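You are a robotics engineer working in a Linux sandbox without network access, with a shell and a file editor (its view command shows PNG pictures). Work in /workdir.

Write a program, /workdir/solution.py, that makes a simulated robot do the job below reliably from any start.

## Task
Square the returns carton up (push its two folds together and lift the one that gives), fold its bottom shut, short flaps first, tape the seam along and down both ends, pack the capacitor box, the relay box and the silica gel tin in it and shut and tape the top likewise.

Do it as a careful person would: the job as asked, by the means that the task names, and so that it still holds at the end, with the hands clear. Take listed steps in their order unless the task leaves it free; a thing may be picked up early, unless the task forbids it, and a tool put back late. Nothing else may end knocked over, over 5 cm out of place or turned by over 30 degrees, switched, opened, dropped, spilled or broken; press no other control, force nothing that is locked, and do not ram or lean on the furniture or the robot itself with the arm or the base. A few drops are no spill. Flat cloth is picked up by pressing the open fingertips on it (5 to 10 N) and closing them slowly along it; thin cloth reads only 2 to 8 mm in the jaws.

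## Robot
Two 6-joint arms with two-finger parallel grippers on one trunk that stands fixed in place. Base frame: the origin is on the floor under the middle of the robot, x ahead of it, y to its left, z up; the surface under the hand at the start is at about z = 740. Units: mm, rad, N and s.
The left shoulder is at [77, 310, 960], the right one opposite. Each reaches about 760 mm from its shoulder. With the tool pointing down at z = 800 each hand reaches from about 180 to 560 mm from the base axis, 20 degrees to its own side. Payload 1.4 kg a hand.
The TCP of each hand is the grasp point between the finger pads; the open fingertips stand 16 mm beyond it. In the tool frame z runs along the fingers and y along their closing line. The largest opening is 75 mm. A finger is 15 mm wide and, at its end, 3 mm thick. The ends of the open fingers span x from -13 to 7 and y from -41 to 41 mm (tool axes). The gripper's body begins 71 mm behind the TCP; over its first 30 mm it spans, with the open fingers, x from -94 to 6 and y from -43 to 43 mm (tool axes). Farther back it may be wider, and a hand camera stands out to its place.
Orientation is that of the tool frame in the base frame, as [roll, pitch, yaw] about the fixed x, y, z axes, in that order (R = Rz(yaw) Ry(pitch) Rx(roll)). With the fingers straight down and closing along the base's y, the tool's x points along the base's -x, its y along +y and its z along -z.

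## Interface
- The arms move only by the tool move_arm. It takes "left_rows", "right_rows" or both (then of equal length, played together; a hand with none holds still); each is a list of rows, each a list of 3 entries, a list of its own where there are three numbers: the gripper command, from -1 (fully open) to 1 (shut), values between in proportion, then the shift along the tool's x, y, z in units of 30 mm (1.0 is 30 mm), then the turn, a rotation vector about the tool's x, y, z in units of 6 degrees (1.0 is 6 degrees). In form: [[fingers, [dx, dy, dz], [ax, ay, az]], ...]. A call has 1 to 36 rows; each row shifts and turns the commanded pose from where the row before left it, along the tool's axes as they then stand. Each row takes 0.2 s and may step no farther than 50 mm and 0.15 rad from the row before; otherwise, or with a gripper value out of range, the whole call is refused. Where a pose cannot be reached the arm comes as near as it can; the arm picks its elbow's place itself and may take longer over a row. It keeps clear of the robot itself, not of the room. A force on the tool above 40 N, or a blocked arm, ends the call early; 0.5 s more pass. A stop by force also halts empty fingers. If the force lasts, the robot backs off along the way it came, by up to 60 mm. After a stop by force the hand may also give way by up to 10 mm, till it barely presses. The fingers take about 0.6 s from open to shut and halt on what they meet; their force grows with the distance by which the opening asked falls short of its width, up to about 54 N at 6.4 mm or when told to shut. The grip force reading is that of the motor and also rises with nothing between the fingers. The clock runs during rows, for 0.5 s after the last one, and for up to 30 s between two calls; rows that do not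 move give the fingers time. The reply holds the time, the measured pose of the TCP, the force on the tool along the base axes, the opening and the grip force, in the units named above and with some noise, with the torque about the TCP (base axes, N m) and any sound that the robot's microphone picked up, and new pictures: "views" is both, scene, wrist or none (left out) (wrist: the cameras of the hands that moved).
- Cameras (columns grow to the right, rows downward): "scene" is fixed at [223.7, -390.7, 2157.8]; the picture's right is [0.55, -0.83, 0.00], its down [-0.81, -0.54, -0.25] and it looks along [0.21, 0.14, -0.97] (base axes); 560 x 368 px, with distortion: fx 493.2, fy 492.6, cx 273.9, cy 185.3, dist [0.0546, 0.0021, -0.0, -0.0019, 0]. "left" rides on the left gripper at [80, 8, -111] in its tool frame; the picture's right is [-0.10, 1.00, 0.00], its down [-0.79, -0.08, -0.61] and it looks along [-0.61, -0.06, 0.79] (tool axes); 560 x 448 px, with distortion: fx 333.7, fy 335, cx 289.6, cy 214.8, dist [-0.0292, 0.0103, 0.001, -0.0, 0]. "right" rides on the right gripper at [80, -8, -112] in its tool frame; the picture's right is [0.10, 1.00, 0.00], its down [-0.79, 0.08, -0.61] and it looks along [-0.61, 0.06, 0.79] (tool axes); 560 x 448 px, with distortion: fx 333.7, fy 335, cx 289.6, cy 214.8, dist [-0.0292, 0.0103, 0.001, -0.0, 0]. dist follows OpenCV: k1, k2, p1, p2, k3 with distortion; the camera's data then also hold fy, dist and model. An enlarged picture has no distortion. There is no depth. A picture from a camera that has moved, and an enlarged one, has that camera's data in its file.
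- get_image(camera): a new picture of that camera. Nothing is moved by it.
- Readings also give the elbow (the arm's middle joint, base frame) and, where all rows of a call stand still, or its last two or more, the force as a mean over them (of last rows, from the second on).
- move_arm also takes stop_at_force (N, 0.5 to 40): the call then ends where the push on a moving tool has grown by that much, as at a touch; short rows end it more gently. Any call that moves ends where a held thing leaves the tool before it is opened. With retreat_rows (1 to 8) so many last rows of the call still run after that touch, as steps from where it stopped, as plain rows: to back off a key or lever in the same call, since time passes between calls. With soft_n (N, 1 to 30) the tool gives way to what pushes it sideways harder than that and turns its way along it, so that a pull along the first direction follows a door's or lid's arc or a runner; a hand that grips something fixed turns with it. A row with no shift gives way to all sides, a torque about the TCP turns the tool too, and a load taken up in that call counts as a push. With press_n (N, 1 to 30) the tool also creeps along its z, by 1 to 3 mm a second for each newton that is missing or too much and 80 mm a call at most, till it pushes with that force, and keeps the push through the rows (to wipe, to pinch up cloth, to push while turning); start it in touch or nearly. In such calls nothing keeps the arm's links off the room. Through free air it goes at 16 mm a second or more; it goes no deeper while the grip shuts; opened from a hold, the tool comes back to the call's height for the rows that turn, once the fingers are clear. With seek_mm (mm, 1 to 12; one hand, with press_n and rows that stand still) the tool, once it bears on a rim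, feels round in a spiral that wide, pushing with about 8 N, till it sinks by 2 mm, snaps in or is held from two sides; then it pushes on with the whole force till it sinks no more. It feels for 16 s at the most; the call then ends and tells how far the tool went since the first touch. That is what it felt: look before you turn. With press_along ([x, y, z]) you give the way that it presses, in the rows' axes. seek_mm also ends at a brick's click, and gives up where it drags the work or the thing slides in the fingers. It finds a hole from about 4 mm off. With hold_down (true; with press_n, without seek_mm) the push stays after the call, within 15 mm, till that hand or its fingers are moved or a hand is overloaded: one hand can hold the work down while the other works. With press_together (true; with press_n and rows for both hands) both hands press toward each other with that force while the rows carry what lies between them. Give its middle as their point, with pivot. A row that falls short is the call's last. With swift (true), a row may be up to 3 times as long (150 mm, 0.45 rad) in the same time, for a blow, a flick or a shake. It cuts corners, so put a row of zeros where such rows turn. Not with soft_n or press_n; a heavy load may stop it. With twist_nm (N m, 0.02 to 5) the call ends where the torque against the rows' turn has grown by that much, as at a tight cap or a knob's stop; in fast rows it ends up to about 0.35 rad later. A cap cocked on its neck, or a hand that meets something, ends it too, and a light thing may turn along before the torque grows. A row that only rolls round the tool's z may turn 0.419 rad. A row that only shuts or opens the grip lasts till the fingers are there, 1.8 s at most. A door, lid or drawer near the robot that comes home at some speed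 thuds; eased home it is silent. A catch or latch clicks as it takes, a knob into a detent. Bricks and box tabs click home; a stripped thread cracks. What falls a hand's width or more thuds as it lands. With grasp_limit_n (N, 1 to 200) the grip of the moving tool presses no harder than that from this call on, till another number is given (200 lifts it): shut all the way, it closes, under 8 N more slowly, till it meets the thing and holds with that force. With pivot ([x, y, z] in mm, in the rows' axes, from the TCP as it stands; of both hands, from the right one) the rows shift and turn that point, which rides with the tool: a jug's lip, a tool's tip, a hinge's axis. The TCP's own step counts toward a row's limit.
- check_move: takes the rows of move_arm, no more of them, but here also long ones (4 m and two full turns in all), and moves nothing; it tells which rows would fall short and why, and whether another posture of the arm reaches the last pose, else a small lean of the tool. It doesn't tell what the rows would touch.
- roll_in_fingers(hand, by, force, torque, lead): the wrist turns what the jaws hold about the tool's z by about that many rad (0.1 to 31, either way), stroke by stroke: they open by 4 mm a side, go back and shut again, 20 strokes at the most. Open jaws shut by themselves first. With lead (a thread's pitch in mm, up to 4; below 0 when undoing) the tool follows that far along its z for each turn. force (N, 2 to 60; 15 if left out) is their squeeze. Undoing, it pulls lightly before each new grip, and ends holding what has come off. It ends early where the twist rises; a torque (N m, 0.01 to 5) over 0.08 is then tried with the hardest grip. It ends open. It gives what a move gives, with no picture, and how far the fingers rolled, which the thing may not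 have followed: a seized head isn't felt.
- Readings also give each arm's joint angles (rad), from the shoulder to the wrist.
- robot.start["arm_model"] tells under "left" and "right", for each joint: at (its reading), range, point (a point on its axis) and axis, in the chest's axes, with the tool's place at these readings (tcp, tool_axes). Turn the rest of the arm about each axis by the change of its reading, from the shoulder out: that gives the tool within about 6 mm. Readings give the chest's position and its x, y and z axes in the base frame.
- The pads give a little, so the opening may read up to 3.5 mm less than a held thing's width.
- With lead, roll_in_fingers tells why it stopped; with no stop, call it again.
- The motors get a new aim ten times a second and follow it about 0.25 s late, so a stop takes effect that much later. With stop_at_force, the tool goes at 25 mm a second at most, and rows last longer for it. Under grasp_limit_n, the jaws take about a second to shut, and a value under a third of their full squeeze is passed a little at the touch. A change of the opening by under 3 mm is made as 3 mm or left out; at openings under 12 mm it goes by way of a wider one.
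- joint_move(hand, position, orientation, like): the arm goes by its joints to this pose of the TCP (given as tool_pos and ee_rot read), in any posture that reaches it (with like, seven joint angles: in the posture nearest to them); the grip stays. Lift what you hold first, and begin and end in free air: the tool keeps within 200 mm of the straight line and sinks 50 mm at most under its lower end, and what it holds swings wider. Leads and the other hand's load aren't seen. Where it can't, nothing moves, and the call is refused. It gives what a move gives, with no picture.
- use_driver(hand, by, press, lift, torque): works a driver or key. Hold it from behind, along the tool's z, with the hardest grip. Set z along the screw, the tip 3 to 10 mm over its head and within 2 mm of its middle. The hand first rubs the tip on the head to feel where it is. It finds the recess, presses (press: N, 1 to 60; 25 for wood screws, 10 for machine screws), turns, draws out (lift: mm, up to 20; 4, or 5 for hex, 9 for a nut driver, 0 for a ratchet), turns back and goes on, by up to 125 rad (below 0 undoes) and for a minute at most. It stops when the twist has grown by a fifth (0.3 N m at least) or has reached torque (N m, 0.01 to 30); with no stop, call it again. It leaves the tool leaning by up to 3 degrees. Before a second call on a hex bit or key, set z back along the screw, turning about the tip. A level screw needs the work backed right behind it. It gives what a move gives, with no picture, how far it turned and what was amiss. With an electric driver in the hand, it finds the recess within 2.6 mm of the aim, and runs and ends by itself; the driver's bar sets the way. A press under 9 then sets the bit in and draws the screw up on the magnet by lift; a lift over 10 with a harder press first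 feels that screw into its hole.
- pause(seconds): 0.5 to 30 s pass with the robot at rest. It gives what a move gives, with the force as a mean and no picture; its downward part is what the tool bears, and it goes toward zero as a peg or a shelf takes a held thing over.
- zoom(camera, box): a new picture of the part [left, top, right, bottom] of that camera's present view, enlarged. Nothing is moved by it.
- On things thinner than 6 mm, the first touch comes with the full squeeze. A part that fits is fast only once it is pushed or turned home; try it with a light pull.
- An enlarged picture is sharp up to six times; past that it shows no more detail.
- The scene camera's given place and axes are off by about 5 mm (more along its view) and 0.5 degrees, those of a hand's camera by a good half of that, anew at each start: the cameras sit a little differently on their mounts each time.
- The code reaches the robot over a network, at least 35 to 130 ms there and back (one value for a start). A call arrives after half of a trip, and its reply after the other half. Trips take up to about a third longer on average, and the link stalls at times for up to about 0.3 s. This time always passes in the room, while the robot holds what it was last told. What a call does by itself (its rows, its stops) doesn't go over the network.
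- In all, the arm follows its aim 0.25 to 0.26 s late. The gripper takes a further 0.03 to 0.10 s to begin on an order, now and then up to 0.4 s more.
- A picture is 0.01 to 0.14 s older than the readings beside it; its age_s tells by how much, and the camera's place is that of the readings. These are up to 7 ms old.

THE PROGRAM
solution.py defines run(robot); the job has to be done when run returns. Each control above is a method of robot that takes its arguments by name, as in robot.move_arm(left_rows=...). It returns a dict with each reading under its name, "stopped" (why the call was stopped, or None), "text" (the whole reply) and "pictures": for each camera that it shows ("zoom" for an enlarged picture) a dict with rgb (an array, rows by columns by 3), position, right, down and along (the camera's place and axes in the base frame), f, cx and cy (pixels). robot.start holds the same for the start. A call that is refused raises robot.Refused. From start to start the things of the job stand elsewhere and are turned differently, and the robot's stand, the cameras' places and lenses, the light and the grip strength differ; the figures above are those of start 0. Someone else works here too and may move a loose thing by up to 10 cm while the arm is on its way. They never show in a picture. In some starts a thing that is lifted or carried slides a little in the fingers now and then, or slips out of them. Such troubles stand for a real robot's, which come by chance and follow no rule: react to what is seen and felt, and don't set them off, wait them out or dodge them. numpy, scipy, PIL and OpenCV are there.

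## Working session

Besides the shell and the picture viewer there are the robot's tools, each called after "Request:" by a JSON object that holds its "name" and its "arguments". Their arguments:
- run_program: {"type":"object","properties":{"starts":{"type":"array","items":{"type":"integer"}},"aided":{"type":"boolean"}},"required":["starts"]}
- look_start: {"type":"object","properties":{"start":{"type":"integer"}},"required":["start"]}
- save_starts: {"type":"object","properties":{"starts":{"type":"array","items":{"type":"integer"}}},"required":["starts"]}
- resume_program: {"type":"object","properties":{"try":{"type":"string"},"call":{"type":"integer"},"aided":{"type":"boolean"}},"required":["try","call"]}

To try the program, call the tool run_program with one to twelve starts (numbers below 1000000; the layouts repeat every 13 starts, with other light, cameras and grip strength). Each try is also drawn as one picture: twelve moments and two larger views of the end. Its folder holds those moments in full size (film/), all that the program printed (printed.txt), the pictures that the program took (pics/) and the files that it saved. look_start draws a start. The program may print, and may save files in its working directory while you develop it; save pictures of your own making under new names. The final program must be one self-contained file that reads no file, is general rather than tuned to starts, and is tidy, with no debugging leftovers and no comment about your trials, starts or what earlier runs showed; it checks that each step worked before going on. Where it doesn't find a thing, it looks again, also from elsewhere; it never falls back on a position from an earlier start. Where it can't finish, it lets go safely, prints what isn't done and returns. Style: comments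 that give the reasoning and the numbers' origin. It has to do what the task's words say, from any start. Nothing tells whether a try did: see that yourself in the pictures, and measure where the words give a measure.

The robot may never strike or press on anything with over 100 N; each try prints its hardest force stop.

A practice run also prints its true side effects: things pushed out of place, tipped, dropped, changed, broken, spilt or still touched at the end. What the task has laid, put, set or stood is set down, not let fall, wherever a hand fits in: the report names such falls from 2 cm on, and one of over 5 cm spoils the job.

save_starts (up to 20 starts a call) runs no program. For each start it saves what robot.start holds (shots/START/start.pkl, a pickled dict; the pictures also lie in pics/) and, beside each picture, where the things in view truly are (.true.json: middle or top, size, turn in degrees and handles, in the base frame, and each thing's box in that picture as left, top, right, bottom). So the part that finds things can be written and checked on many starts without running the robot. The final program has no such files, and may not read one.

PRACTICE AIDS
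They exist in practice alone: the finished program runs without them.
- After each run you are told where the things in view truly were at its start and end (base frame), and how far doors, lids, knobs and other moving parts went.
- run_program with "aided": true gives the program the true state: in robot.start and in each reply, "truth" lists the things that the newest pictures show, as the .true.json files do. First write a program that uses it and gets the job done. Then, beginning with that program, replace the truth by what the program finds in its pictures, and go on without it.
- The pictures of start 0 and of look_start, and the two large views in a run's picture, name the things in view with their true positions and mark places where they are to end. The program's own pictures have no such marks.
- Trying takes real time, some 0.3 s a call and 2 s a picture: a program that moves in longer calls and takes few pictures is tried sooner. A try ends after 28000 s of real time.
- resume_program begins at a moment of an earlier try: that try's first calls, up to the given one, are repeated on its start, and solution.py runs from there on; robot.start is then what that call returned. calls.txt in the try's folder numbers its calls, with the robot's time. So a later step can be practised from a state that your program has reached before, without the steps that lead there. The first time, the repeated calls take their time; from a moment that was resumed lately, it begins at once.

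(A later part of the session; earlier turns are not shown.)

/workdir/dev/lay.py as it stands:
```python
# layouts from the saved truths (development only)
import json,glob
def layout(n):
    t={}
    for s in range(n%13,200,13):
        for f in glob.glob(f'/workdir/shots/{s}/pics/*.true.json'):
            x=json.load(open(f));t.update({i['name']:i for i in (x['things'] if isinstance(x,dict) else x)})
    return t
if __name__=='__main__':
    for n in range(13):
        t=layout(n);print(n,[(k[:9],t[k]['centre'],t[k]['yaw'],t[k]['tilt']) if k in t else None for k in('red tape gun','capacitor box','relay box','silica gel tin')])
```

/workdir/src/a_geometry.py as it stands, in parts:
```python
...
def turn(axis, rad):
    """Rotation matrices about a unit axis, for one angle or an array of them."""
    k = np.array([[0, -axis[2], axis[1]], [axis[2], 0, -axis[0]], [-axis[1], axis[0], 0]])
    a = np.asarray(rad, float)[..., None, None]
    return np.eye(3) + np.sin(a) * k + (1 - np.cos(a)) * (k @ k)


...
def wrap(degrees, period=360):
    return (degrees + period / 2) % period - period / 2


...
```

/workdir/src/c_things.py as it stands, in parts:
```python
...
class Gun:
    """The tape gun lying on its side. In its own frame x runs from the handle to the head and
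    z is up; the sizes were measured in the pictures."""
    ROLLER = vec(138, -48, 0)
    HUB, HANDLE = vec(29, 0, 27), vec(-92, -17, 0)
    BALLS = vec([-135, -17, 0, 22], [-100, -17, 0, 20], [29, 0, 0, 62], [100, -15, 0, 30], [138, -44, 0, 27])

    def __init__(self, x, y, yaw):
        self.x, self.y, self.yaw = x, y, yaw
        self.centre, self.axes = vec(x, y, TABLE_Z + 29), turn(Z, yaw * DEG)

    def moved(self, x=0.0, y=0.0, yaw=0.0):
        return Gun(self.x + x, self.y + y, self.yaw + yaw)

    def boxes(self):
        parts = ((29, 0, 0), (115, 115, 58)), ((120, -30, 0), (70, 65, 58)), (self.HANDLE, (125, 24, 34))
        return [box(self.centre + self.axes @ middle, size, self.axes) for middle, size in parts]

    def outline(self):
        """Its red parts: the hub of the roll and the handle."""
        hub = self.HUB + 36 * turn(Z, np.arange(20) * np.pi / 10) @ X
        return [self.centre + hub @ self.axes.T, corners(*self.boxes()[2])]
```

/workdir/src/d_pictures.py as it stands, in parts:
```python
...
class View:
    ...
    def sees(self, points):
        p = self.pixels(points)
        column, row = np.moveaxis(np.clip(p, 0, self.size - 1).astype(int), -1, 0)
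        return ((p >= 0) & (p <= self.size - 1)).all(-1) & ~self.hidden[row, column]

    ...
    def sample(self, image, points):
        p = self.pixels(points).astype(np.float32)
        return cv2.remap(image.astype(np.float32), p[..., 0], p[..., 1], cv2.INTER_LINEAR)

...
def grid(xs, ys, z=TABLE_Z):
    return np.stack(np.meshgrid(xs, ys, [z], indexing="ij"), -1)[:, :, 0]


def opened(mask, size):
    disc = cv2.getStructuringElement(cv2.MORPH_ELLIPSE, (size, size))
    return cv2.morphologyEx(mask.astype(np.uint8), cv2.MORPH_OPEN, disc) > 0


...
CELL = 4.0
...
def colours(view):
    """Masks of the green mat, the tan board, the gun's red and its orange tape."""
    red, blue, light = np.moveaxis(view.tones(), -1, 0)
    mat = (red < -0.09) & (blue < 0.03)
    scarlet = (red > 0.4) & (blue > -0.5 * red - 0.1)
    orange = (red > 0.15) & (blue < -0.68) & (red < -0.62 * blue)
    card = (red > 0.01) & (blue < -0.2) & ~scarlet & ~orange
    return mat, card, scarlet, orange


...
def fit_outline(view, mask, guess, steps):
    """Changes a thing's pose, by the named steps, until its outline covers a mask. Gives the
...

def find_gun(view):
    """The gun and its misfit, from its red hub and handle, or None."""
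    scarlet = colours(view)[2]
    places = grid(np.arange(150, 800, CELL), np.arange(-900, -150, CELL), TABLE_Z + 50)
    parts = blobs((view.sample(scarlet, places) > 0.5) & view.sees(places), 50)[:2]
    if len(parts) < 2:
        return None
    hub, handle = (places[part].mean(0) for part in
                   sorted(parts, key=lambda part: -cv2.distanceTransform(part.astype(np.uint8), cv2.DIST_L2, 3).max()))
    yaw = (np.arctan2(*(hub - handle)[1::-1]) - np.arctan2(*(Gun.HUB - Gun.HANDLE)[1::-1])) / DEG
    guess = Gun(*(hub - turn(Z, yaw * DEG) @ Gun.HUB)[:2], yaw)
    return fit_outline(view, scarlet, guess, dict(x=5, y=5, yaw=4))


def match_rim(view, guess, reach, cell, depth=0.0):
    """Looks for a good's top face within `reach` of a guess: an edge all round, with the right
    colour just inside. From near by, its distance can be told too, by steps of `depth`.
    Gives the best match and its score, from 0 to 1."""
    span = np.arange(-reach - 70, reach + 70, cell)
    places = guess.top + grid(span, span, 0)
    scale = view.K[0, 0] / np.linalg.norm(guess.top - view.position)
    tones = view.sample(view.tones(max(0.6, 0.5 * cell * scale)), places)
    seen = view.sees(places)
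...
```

View /tmp/a.png

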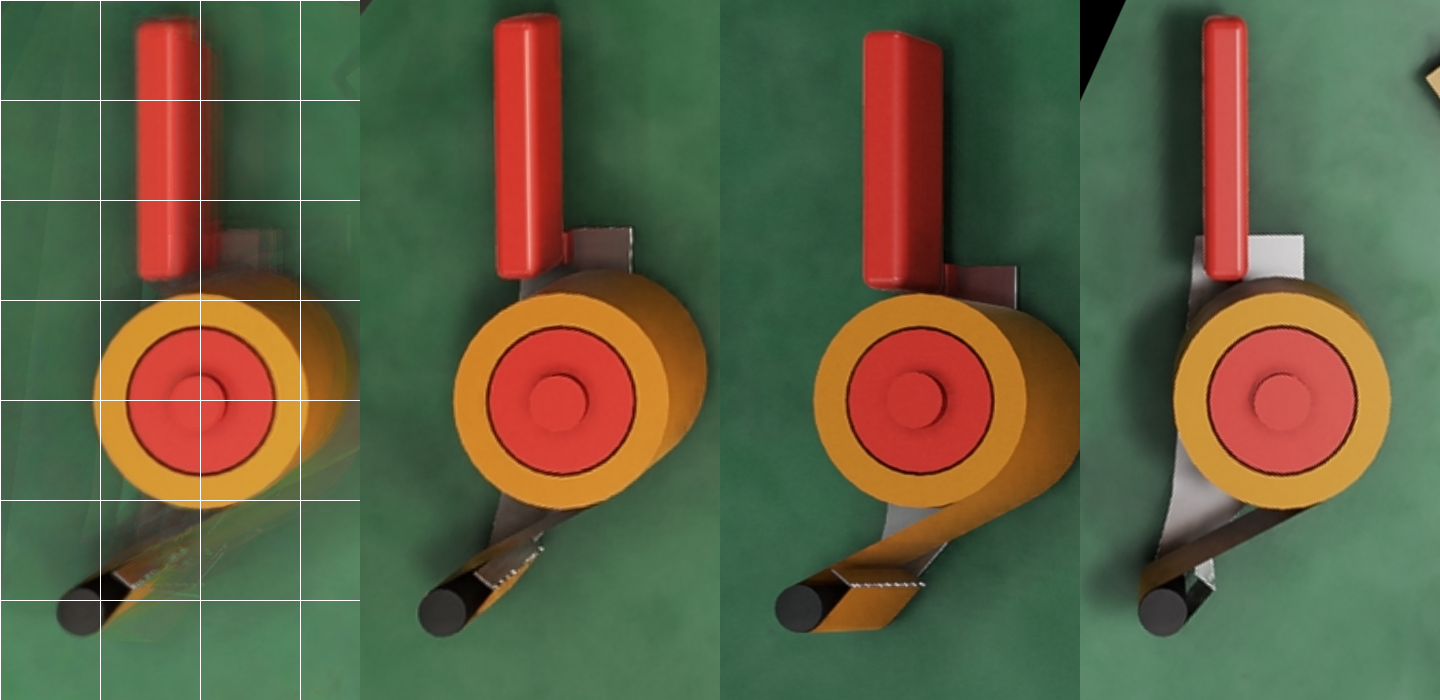

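```bash
cd /workdir; python3 - <<'E'
s=open('src/c_things.py').read()
s=s.replace('''    ROLLER = vec(138, -48, 0)
    HUB, HANDLE = vec(29, 0, 27), vec(-92, -17, 0)
    BALLS = vec([-135, -17, 0, 22], [-100, -17, 0, 20], [29, 0, 0, 62], [100, -15, 0, 30], [138, -44, 0, 27])
''','''    HUB, HANDLE, ROLLER = vec(33, 11, 27), vec(-90, -17, 0), vec(139, -49, 0)
    BALLS = vec([-138, -17, 0, 20], [-100, -17, 0, 20], [33, 11, 0, 60], [105, -30, 0, 28], [139, -49, 0, 26])
''')
s=s.replace("((29, 0, 0), (115, 115, 58)), ((120, -30, 0), (70, 65, 58)), (self.HANDLE, (125, 24, 34))","((33, 11, 0), (108, 108, 58)), ((120, -35, 0), (65, 55, 58)), (self.HANDLE, (130, 21, 29))")
open('src/c_things.py','w').write(s)
s=open('src/d_pictures.py').read()
s=s.replace("scarlet = (red > 0.4) & (blue > -0.5 * red - 0.1)","scarlet = (red > 0.2) & (blue > -0.45 * red - 0.08)")
a=s.index('def find_gun');b=s.index('def match_rim')
s=s[:a]+'''def red_places(view):
    """Places to the robot's right where something of the gun's red is seen, as a mask too."""
    places = grid(np.arange(150, 760, CELL), np.arange(-860, -150, CELL), TABLE_Z + 50)
    return places, opened((view.sample(colours(view)[2], places) > 0.5) & view.sees(places), 3)


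def find_gun(view):
    """The gun and its misfit. Its hub is the thickest red thing, its handle the red next to that."""
    places, red = red_places(view)
    thickness = CELL * cv2.distanceTransform(red.astype(np.uint8), cv2.DIST_L2, 5)
    hub = places[np.unravel_index(thickness.argmax(), red.shape)]
    handle = red & (np.abs(np.linalg.norm(places - hub, axis=-1) - 130) < 75)
    if thickness.max() < 22 or handle.sum() < 50:
        return None, np.inf
    yaw = (np.arctan2(*(hub - places[handle].mean(0))[1::-1]) - np.arctan2(*(Gun.HUB - Gun.HANDLE)[1::-1])) / DEG
    guess = Gun(*(hub - turn(Z, yaw * DEG) @ Gun.HUB)[:2], wrap(yaw))
    return fit_outline(view, colours(view)[2], guess, dict(x=5, y=5, yaw=4))


'''+s[b:]
open('src/d_pictures.py','w').write(s)
s=open('dev/tp.py').read().replace("if r:G","if r[0]:G");open('dev/tp.py','w').write(s)
E
python3 dev/tp.py | grep '|'; for r in 040 041 044 047 049; do echo "== $r"; cat runs/${r}_start6/solution.py; done; tail -30 runs/049_start6/out.txt | cut -c1-220
```

```text
      | [5.1 3.8 0.4] 0.18 | [3.8 5.5 0.5] 0.09 | [3.8 5.8 3.5] 0.09
      | [-6.2 -1.9 -0.5] 0.26 | [-3.6  0.3  0.2] 0.08 | [-0.7 -4.2  2.5] 0.08
      | [-78.6  15.9 156.8] 0.86 | [ 1.3 19.7  0.4] 0.12 | [-12.   -7.7   0.7] 0.07
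      | [-0.1 -3.2  1.3] 0.12 | [-1.3 -4.7  0.5] 0.10 | [10.4 -6.7 -2.9] 0.13
      | [-2.4  7.9 -0.1] 0.23 | [-2.4 10.6 -0.3] 0.07 | [ 3.1  7.1 -2.7] 0.07
      | [-8.8  5.7  1.1] 0.11 | [-10.    3.9   0. ] 0.06 | [-4.7 -0.2  1.3] 0.15
      | [8.  3.2 0.3] 0.09 | [ 7.7  2.3 -0. ] 0.06 | [ 25.9 -33.5  -3.3] 0.19
      | [-2.6  8.6  0.4] 0.13 | [-4.2  7.9 -0. ] 0.11 | [ 5.1 -5.5  3.4] 0.07
      | [-2.1  8.8  0.6] 0.13 | [-3.3  8.4  0.6] 0.09 | [ 16.3 -21.6   1.3] 0.13
      | [ 7.1 -3.  -0.7] 0.19 | [ 5.5 -1.3  0.1] 0.13 | [ 12.2 -13.6  -0.7] 0.09
== 040
import sys; sys.path.insert(0,'/workdir/dev')
from up import *
def run(robot):
    quiet()
    a=resumed(robot,'039_start6')
    longs(a,Up(a,mock=(442,-37,-84)))
== 041
import sys; sys.path.insert(0,'/workdir/dev')
from up import *
def run(robot):
    quiet()
    a=resumed(robot,'039_start6');U=Up(a,mock=(442,-37,-84))
    F=(0,80,0,80)
    a.travel({'right':(vec(380,-400,980),down(20,25))},U.boxes(F),{'right':1})
    takeflap(a,U,1,F)
    U=At(445,-140,0);a.move({'left':pinchpose(U,1,0,dz=2)},{'left':pinchpose(U,1,0)},step=12);state(a,'dragged')
    a.travel({'right':ski(U,45)},U.boxes(F))
    for dz in(8,-4,-12):a.move({'right':ski(U,dz)},step=6);one(a,dz,['right']);state(a)
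    look(a,U.P(0,0,180),400)
    bend(a,U,1,(8,16));t=bend(a,U,1,(24,32,40,48))
    if not MOCK and t['back bottom flap']['now']<25:raise Abort
    a.move({'right':ski(U,40,-45)},step=10);a.travel({'right':(vec(380,-420,980),down(20,25))},U.boxes((0,88,48,88)))
    bend(a,U,1,(56,64,72,80,86));robot.pause(seconds=12);bend(a,U,1,(75,65,55,50),0);letgo(a,U,1,50)
    V=Up(a,mock=(445,-140,-90));takeflap(a,V,-1,(0,88,48,88))
    bend(a,V,-1,(8,16,24,32,40,48));bend(a,V,-1,(56,64,72,80,86));robot.pause(seconds=12);bend(a,V,-1,(75,65,55,50),0);letgo(a,V,-1,50)
    look(a,U.P(0,0,180),400)
== 044
import sys; sys.path.insert(0,'/workdir/dev')
from gn import *
def run(robot):
    quiet()
    a=resumed(robot,'042_start6');U=Up(a,mock=(451,-148,-85))
    g=grasp(-60,0,1);carry(a,g);r=Roll(a,U,g);r.off[1]=6;go=r.go
    go([(160,135,10,0,0)],'free')
    go([(132,135,10,0,0)],'near')
    go([(132,135,10,4,0)],'4')
    go([(132,160,10,3,0)],'up')
    go([(132,190,10,3,0)],'up2')
    go([(132,205,10,2,0),(124,222,10,0,0)],'up3');look(a,U.P(100,0,180),250)
    go([(105,222,10,0,0),(105,203,10,0,0)],'down')
    go([(105,203,10,0,8)],'press')
    go([(60,203,10,0,10)],'top');look(a,U.P(100,0,180),250)
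    go([(10,203,10,0,10)],'top');look(a,U.P(80,0,180),300);wrist(a,'left')
== 047
import sys; sys.path.insert(0,'/workdir/dev')
from gn import *
def run(robot):
    quiet()
    a=resumed(robot,'044_start6');U=Up(a,mock=(451,-148,-85))
    g=grasp(-60,0,1);carry(a,g);r=Roll(a,U,g);r.off[1]=4;go=r.go
    a.move({'left':roofpose(U,250,-160)},step=10);state(a,'left off')
    a.travel({'left':(vec(470,330,850),down(-90,45))},U.boxes((90,90,90,90))+[box((550,260,765),(250,250,60))])
    go([(-40,201,25,0,6),(-80,201,45,0,6),(-110,201,55,0,6)],'top');look(a,U.P(-80,0,180),250)
    go([(-130,201,60,0,3),(-155,201,60,0,0)],'edge');look(a,U.P(-100,0,180),250)
    go([(-165,175,62,0,0)],'out');wrist(a,'left')
    for uu,z in((-150,172),(-140,172),(-135,160),(-130,145),(-125,130)):
        go([(uu,z,62,0,0)],f'wall{z}')
    wrist(a,'left');look(a,U.P(-80,0,180),300)
    for p in(50,40,30):
        go([(-125,130,p,0,0)],f'cut{p}')
    wrist(a,'left')
    go([(-190,150,30,0,0)],'away');wrist(a,'left')
    go([(-220,280,20,0,0)],'away');wrist(a,'left')
== 049
import sys; sys.path.insert(0,'/workdir/dev')
from gn import *
def run(robot):
    quiet()
    a=resumed(robot,'044_start6');U=Up(a,mock=(451,-148,-85))
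    g=grasp(-60,0,1);carry(a,g);r=Roll(a,U,g);r.off[1]=-2;go=r.go
    a.move({'left':roofpose(U,250,-160)},step=10);state(a,'left off')
    a.travel({'left':(vec(470,330,850),down(-90,45))},U.boxes((90,90,90,90))+[box((550,260,765),(250,250,60))])
    go([(-40,201,25,0,6)],'top');r.off[1]=-8;go([(-80,201,45,0,6),(-110,201,55,0,6)],'top')
    go([(-130,201,60,0,3),(-155,201,60,0,0)],'edge');look(a,U.P(-100,0,180),250)
    go([(-160,172,70,0,0)],'out')
    go([(-135,172,70,0,0)],'wall');go([(-120,155,70,0,0)],'wall');wrist(a,'left')
    go([(-95,140,70,0,0)],'fast',step=25);go([(-70,125,70,0,0)],'fast',step=25)
    wrist(a,'left');look(a,U.P(-80,0,180),300)
    go([(-190,150,40,0,0)],'away');wrist(a,'left')
    go([(-220,280,20,0,0)],'away');wrist(a,'left')
   S  KBF=90 ton=[ 365 -154  876] y-85 t90 FBF=90 LBF=90 LW=89
   | heard: rip, rip, rip, rip
top t=377 | l [470 315 842] e=[ 0 -1  1] F=[-1 -1  1] | r [ 438  108 1084] e=[ 1 -2 -2] F=[ 0 -2  0] w=21.8
    roller [-115.8   -7.3  198. ]
   S  KBF=90 ton=[ 365 -154  876] y-85 t90 FBF=90 LBF=90 LW=89
edge t=380 | l [470 315 842] e=[ 0 -1  1] F=[-1  0  0] | r [ 432  167 1075] e=[ 0  3 -7] F=[-2 -2 -4] w=21.8
    roller [-159.8   -6.5  203.5]
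   S  KBF=90 ton=[ 365 -154  876] y-85 t90 FBF=90 LBF=90 LW=89
out t=384 | l [470 315 842] e=[ 0 -1  1] F=[-1 -1  0] | r [ 430  192 1017] e=[ 0  3 -7] F=[-1 -2 -4] w=21.8
    roller [-164.1   -6.8  176.1]
   S  KBF=90 ton=[ 365 -154  876] y-85 t90 FBF=90 LBF=90 LW=89 RBF=90
wall t=386 | l [470 315 842] e=[ 0 -1  1] F=[-1 -1  0] | r [ 433  167 1015] e=[ 0  3 -8] F=[ 0  2 -4] w=21.8
    roller [-138.7   -7.5  175.7]
   S  KBF=90 ton=[ 365 -154  876] y-85 t90 FBF=90 LBF=90 LW=89 RBF=90
wall t=388 | l [470 315 842] e=[ 0 -1  1] F=[ 0 -1  0] | r [433 154 998] e=[-1  4 -8] F=[ 1  3 -5] w=21.8
    roller [-125.    -7.1  158.3]
   S  KBF=90 ton=[ 366 -167  876] y-84 t90 FBF=90 LBF=90 LW=89 RBF=90
fast t=389 | l [470 315 842] e=[ 0 -1  1] F=[-1  0  1] | r [436 128 982] e=[-1  3 -8] F=[ 1  3 -4] w=21.8
    roller [-98.9  -7.  143. ]
   S  KBF=90 ton=[ 368 -195  876] y-83 t90 FBF=90 LBF=90 LW=89 RBF=90
fast t=391 | l [470 315 842] e=[ 0 -1  1] F=[-1 -1  0] | r [438 103 967] e=[-1  3 -8] F=[ 0  2 -5] w=21.8
    roller [-74.3  -7.4 127.7]
   S  KBF=90 ton=[ 370 -221  876] y-82 t90 FBF=90 LBF=90 LW=89 RBF=90
   | heard: snap
away t=396 | l [470 315 842] e=[ 0 -1  1] F=[ 0 -1  0] | r [ 434  149 1070] e=[ 0  3 -7] F=[ 0 -1 -5] w=21.8
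    roller [-195.2   -6.1  154.8]
   S  KBF=90 ton=[ 370 -221  876] y-82 t90 FBF=90 LBF=90 LW=89
away t=403 | l [470 315 842] e=[ 0 -1  1] F=[0 0 0] | r [ 437  112 1225] e=[ 0  3 -9] F=[ 0 -1 -5] w=21.8
    roller [-223.6   -7.5  284.6]
   S  KBF=90 ton=[ 370 -221  876] y-82 t90 FBF=90 LBF=90 LW=89
```

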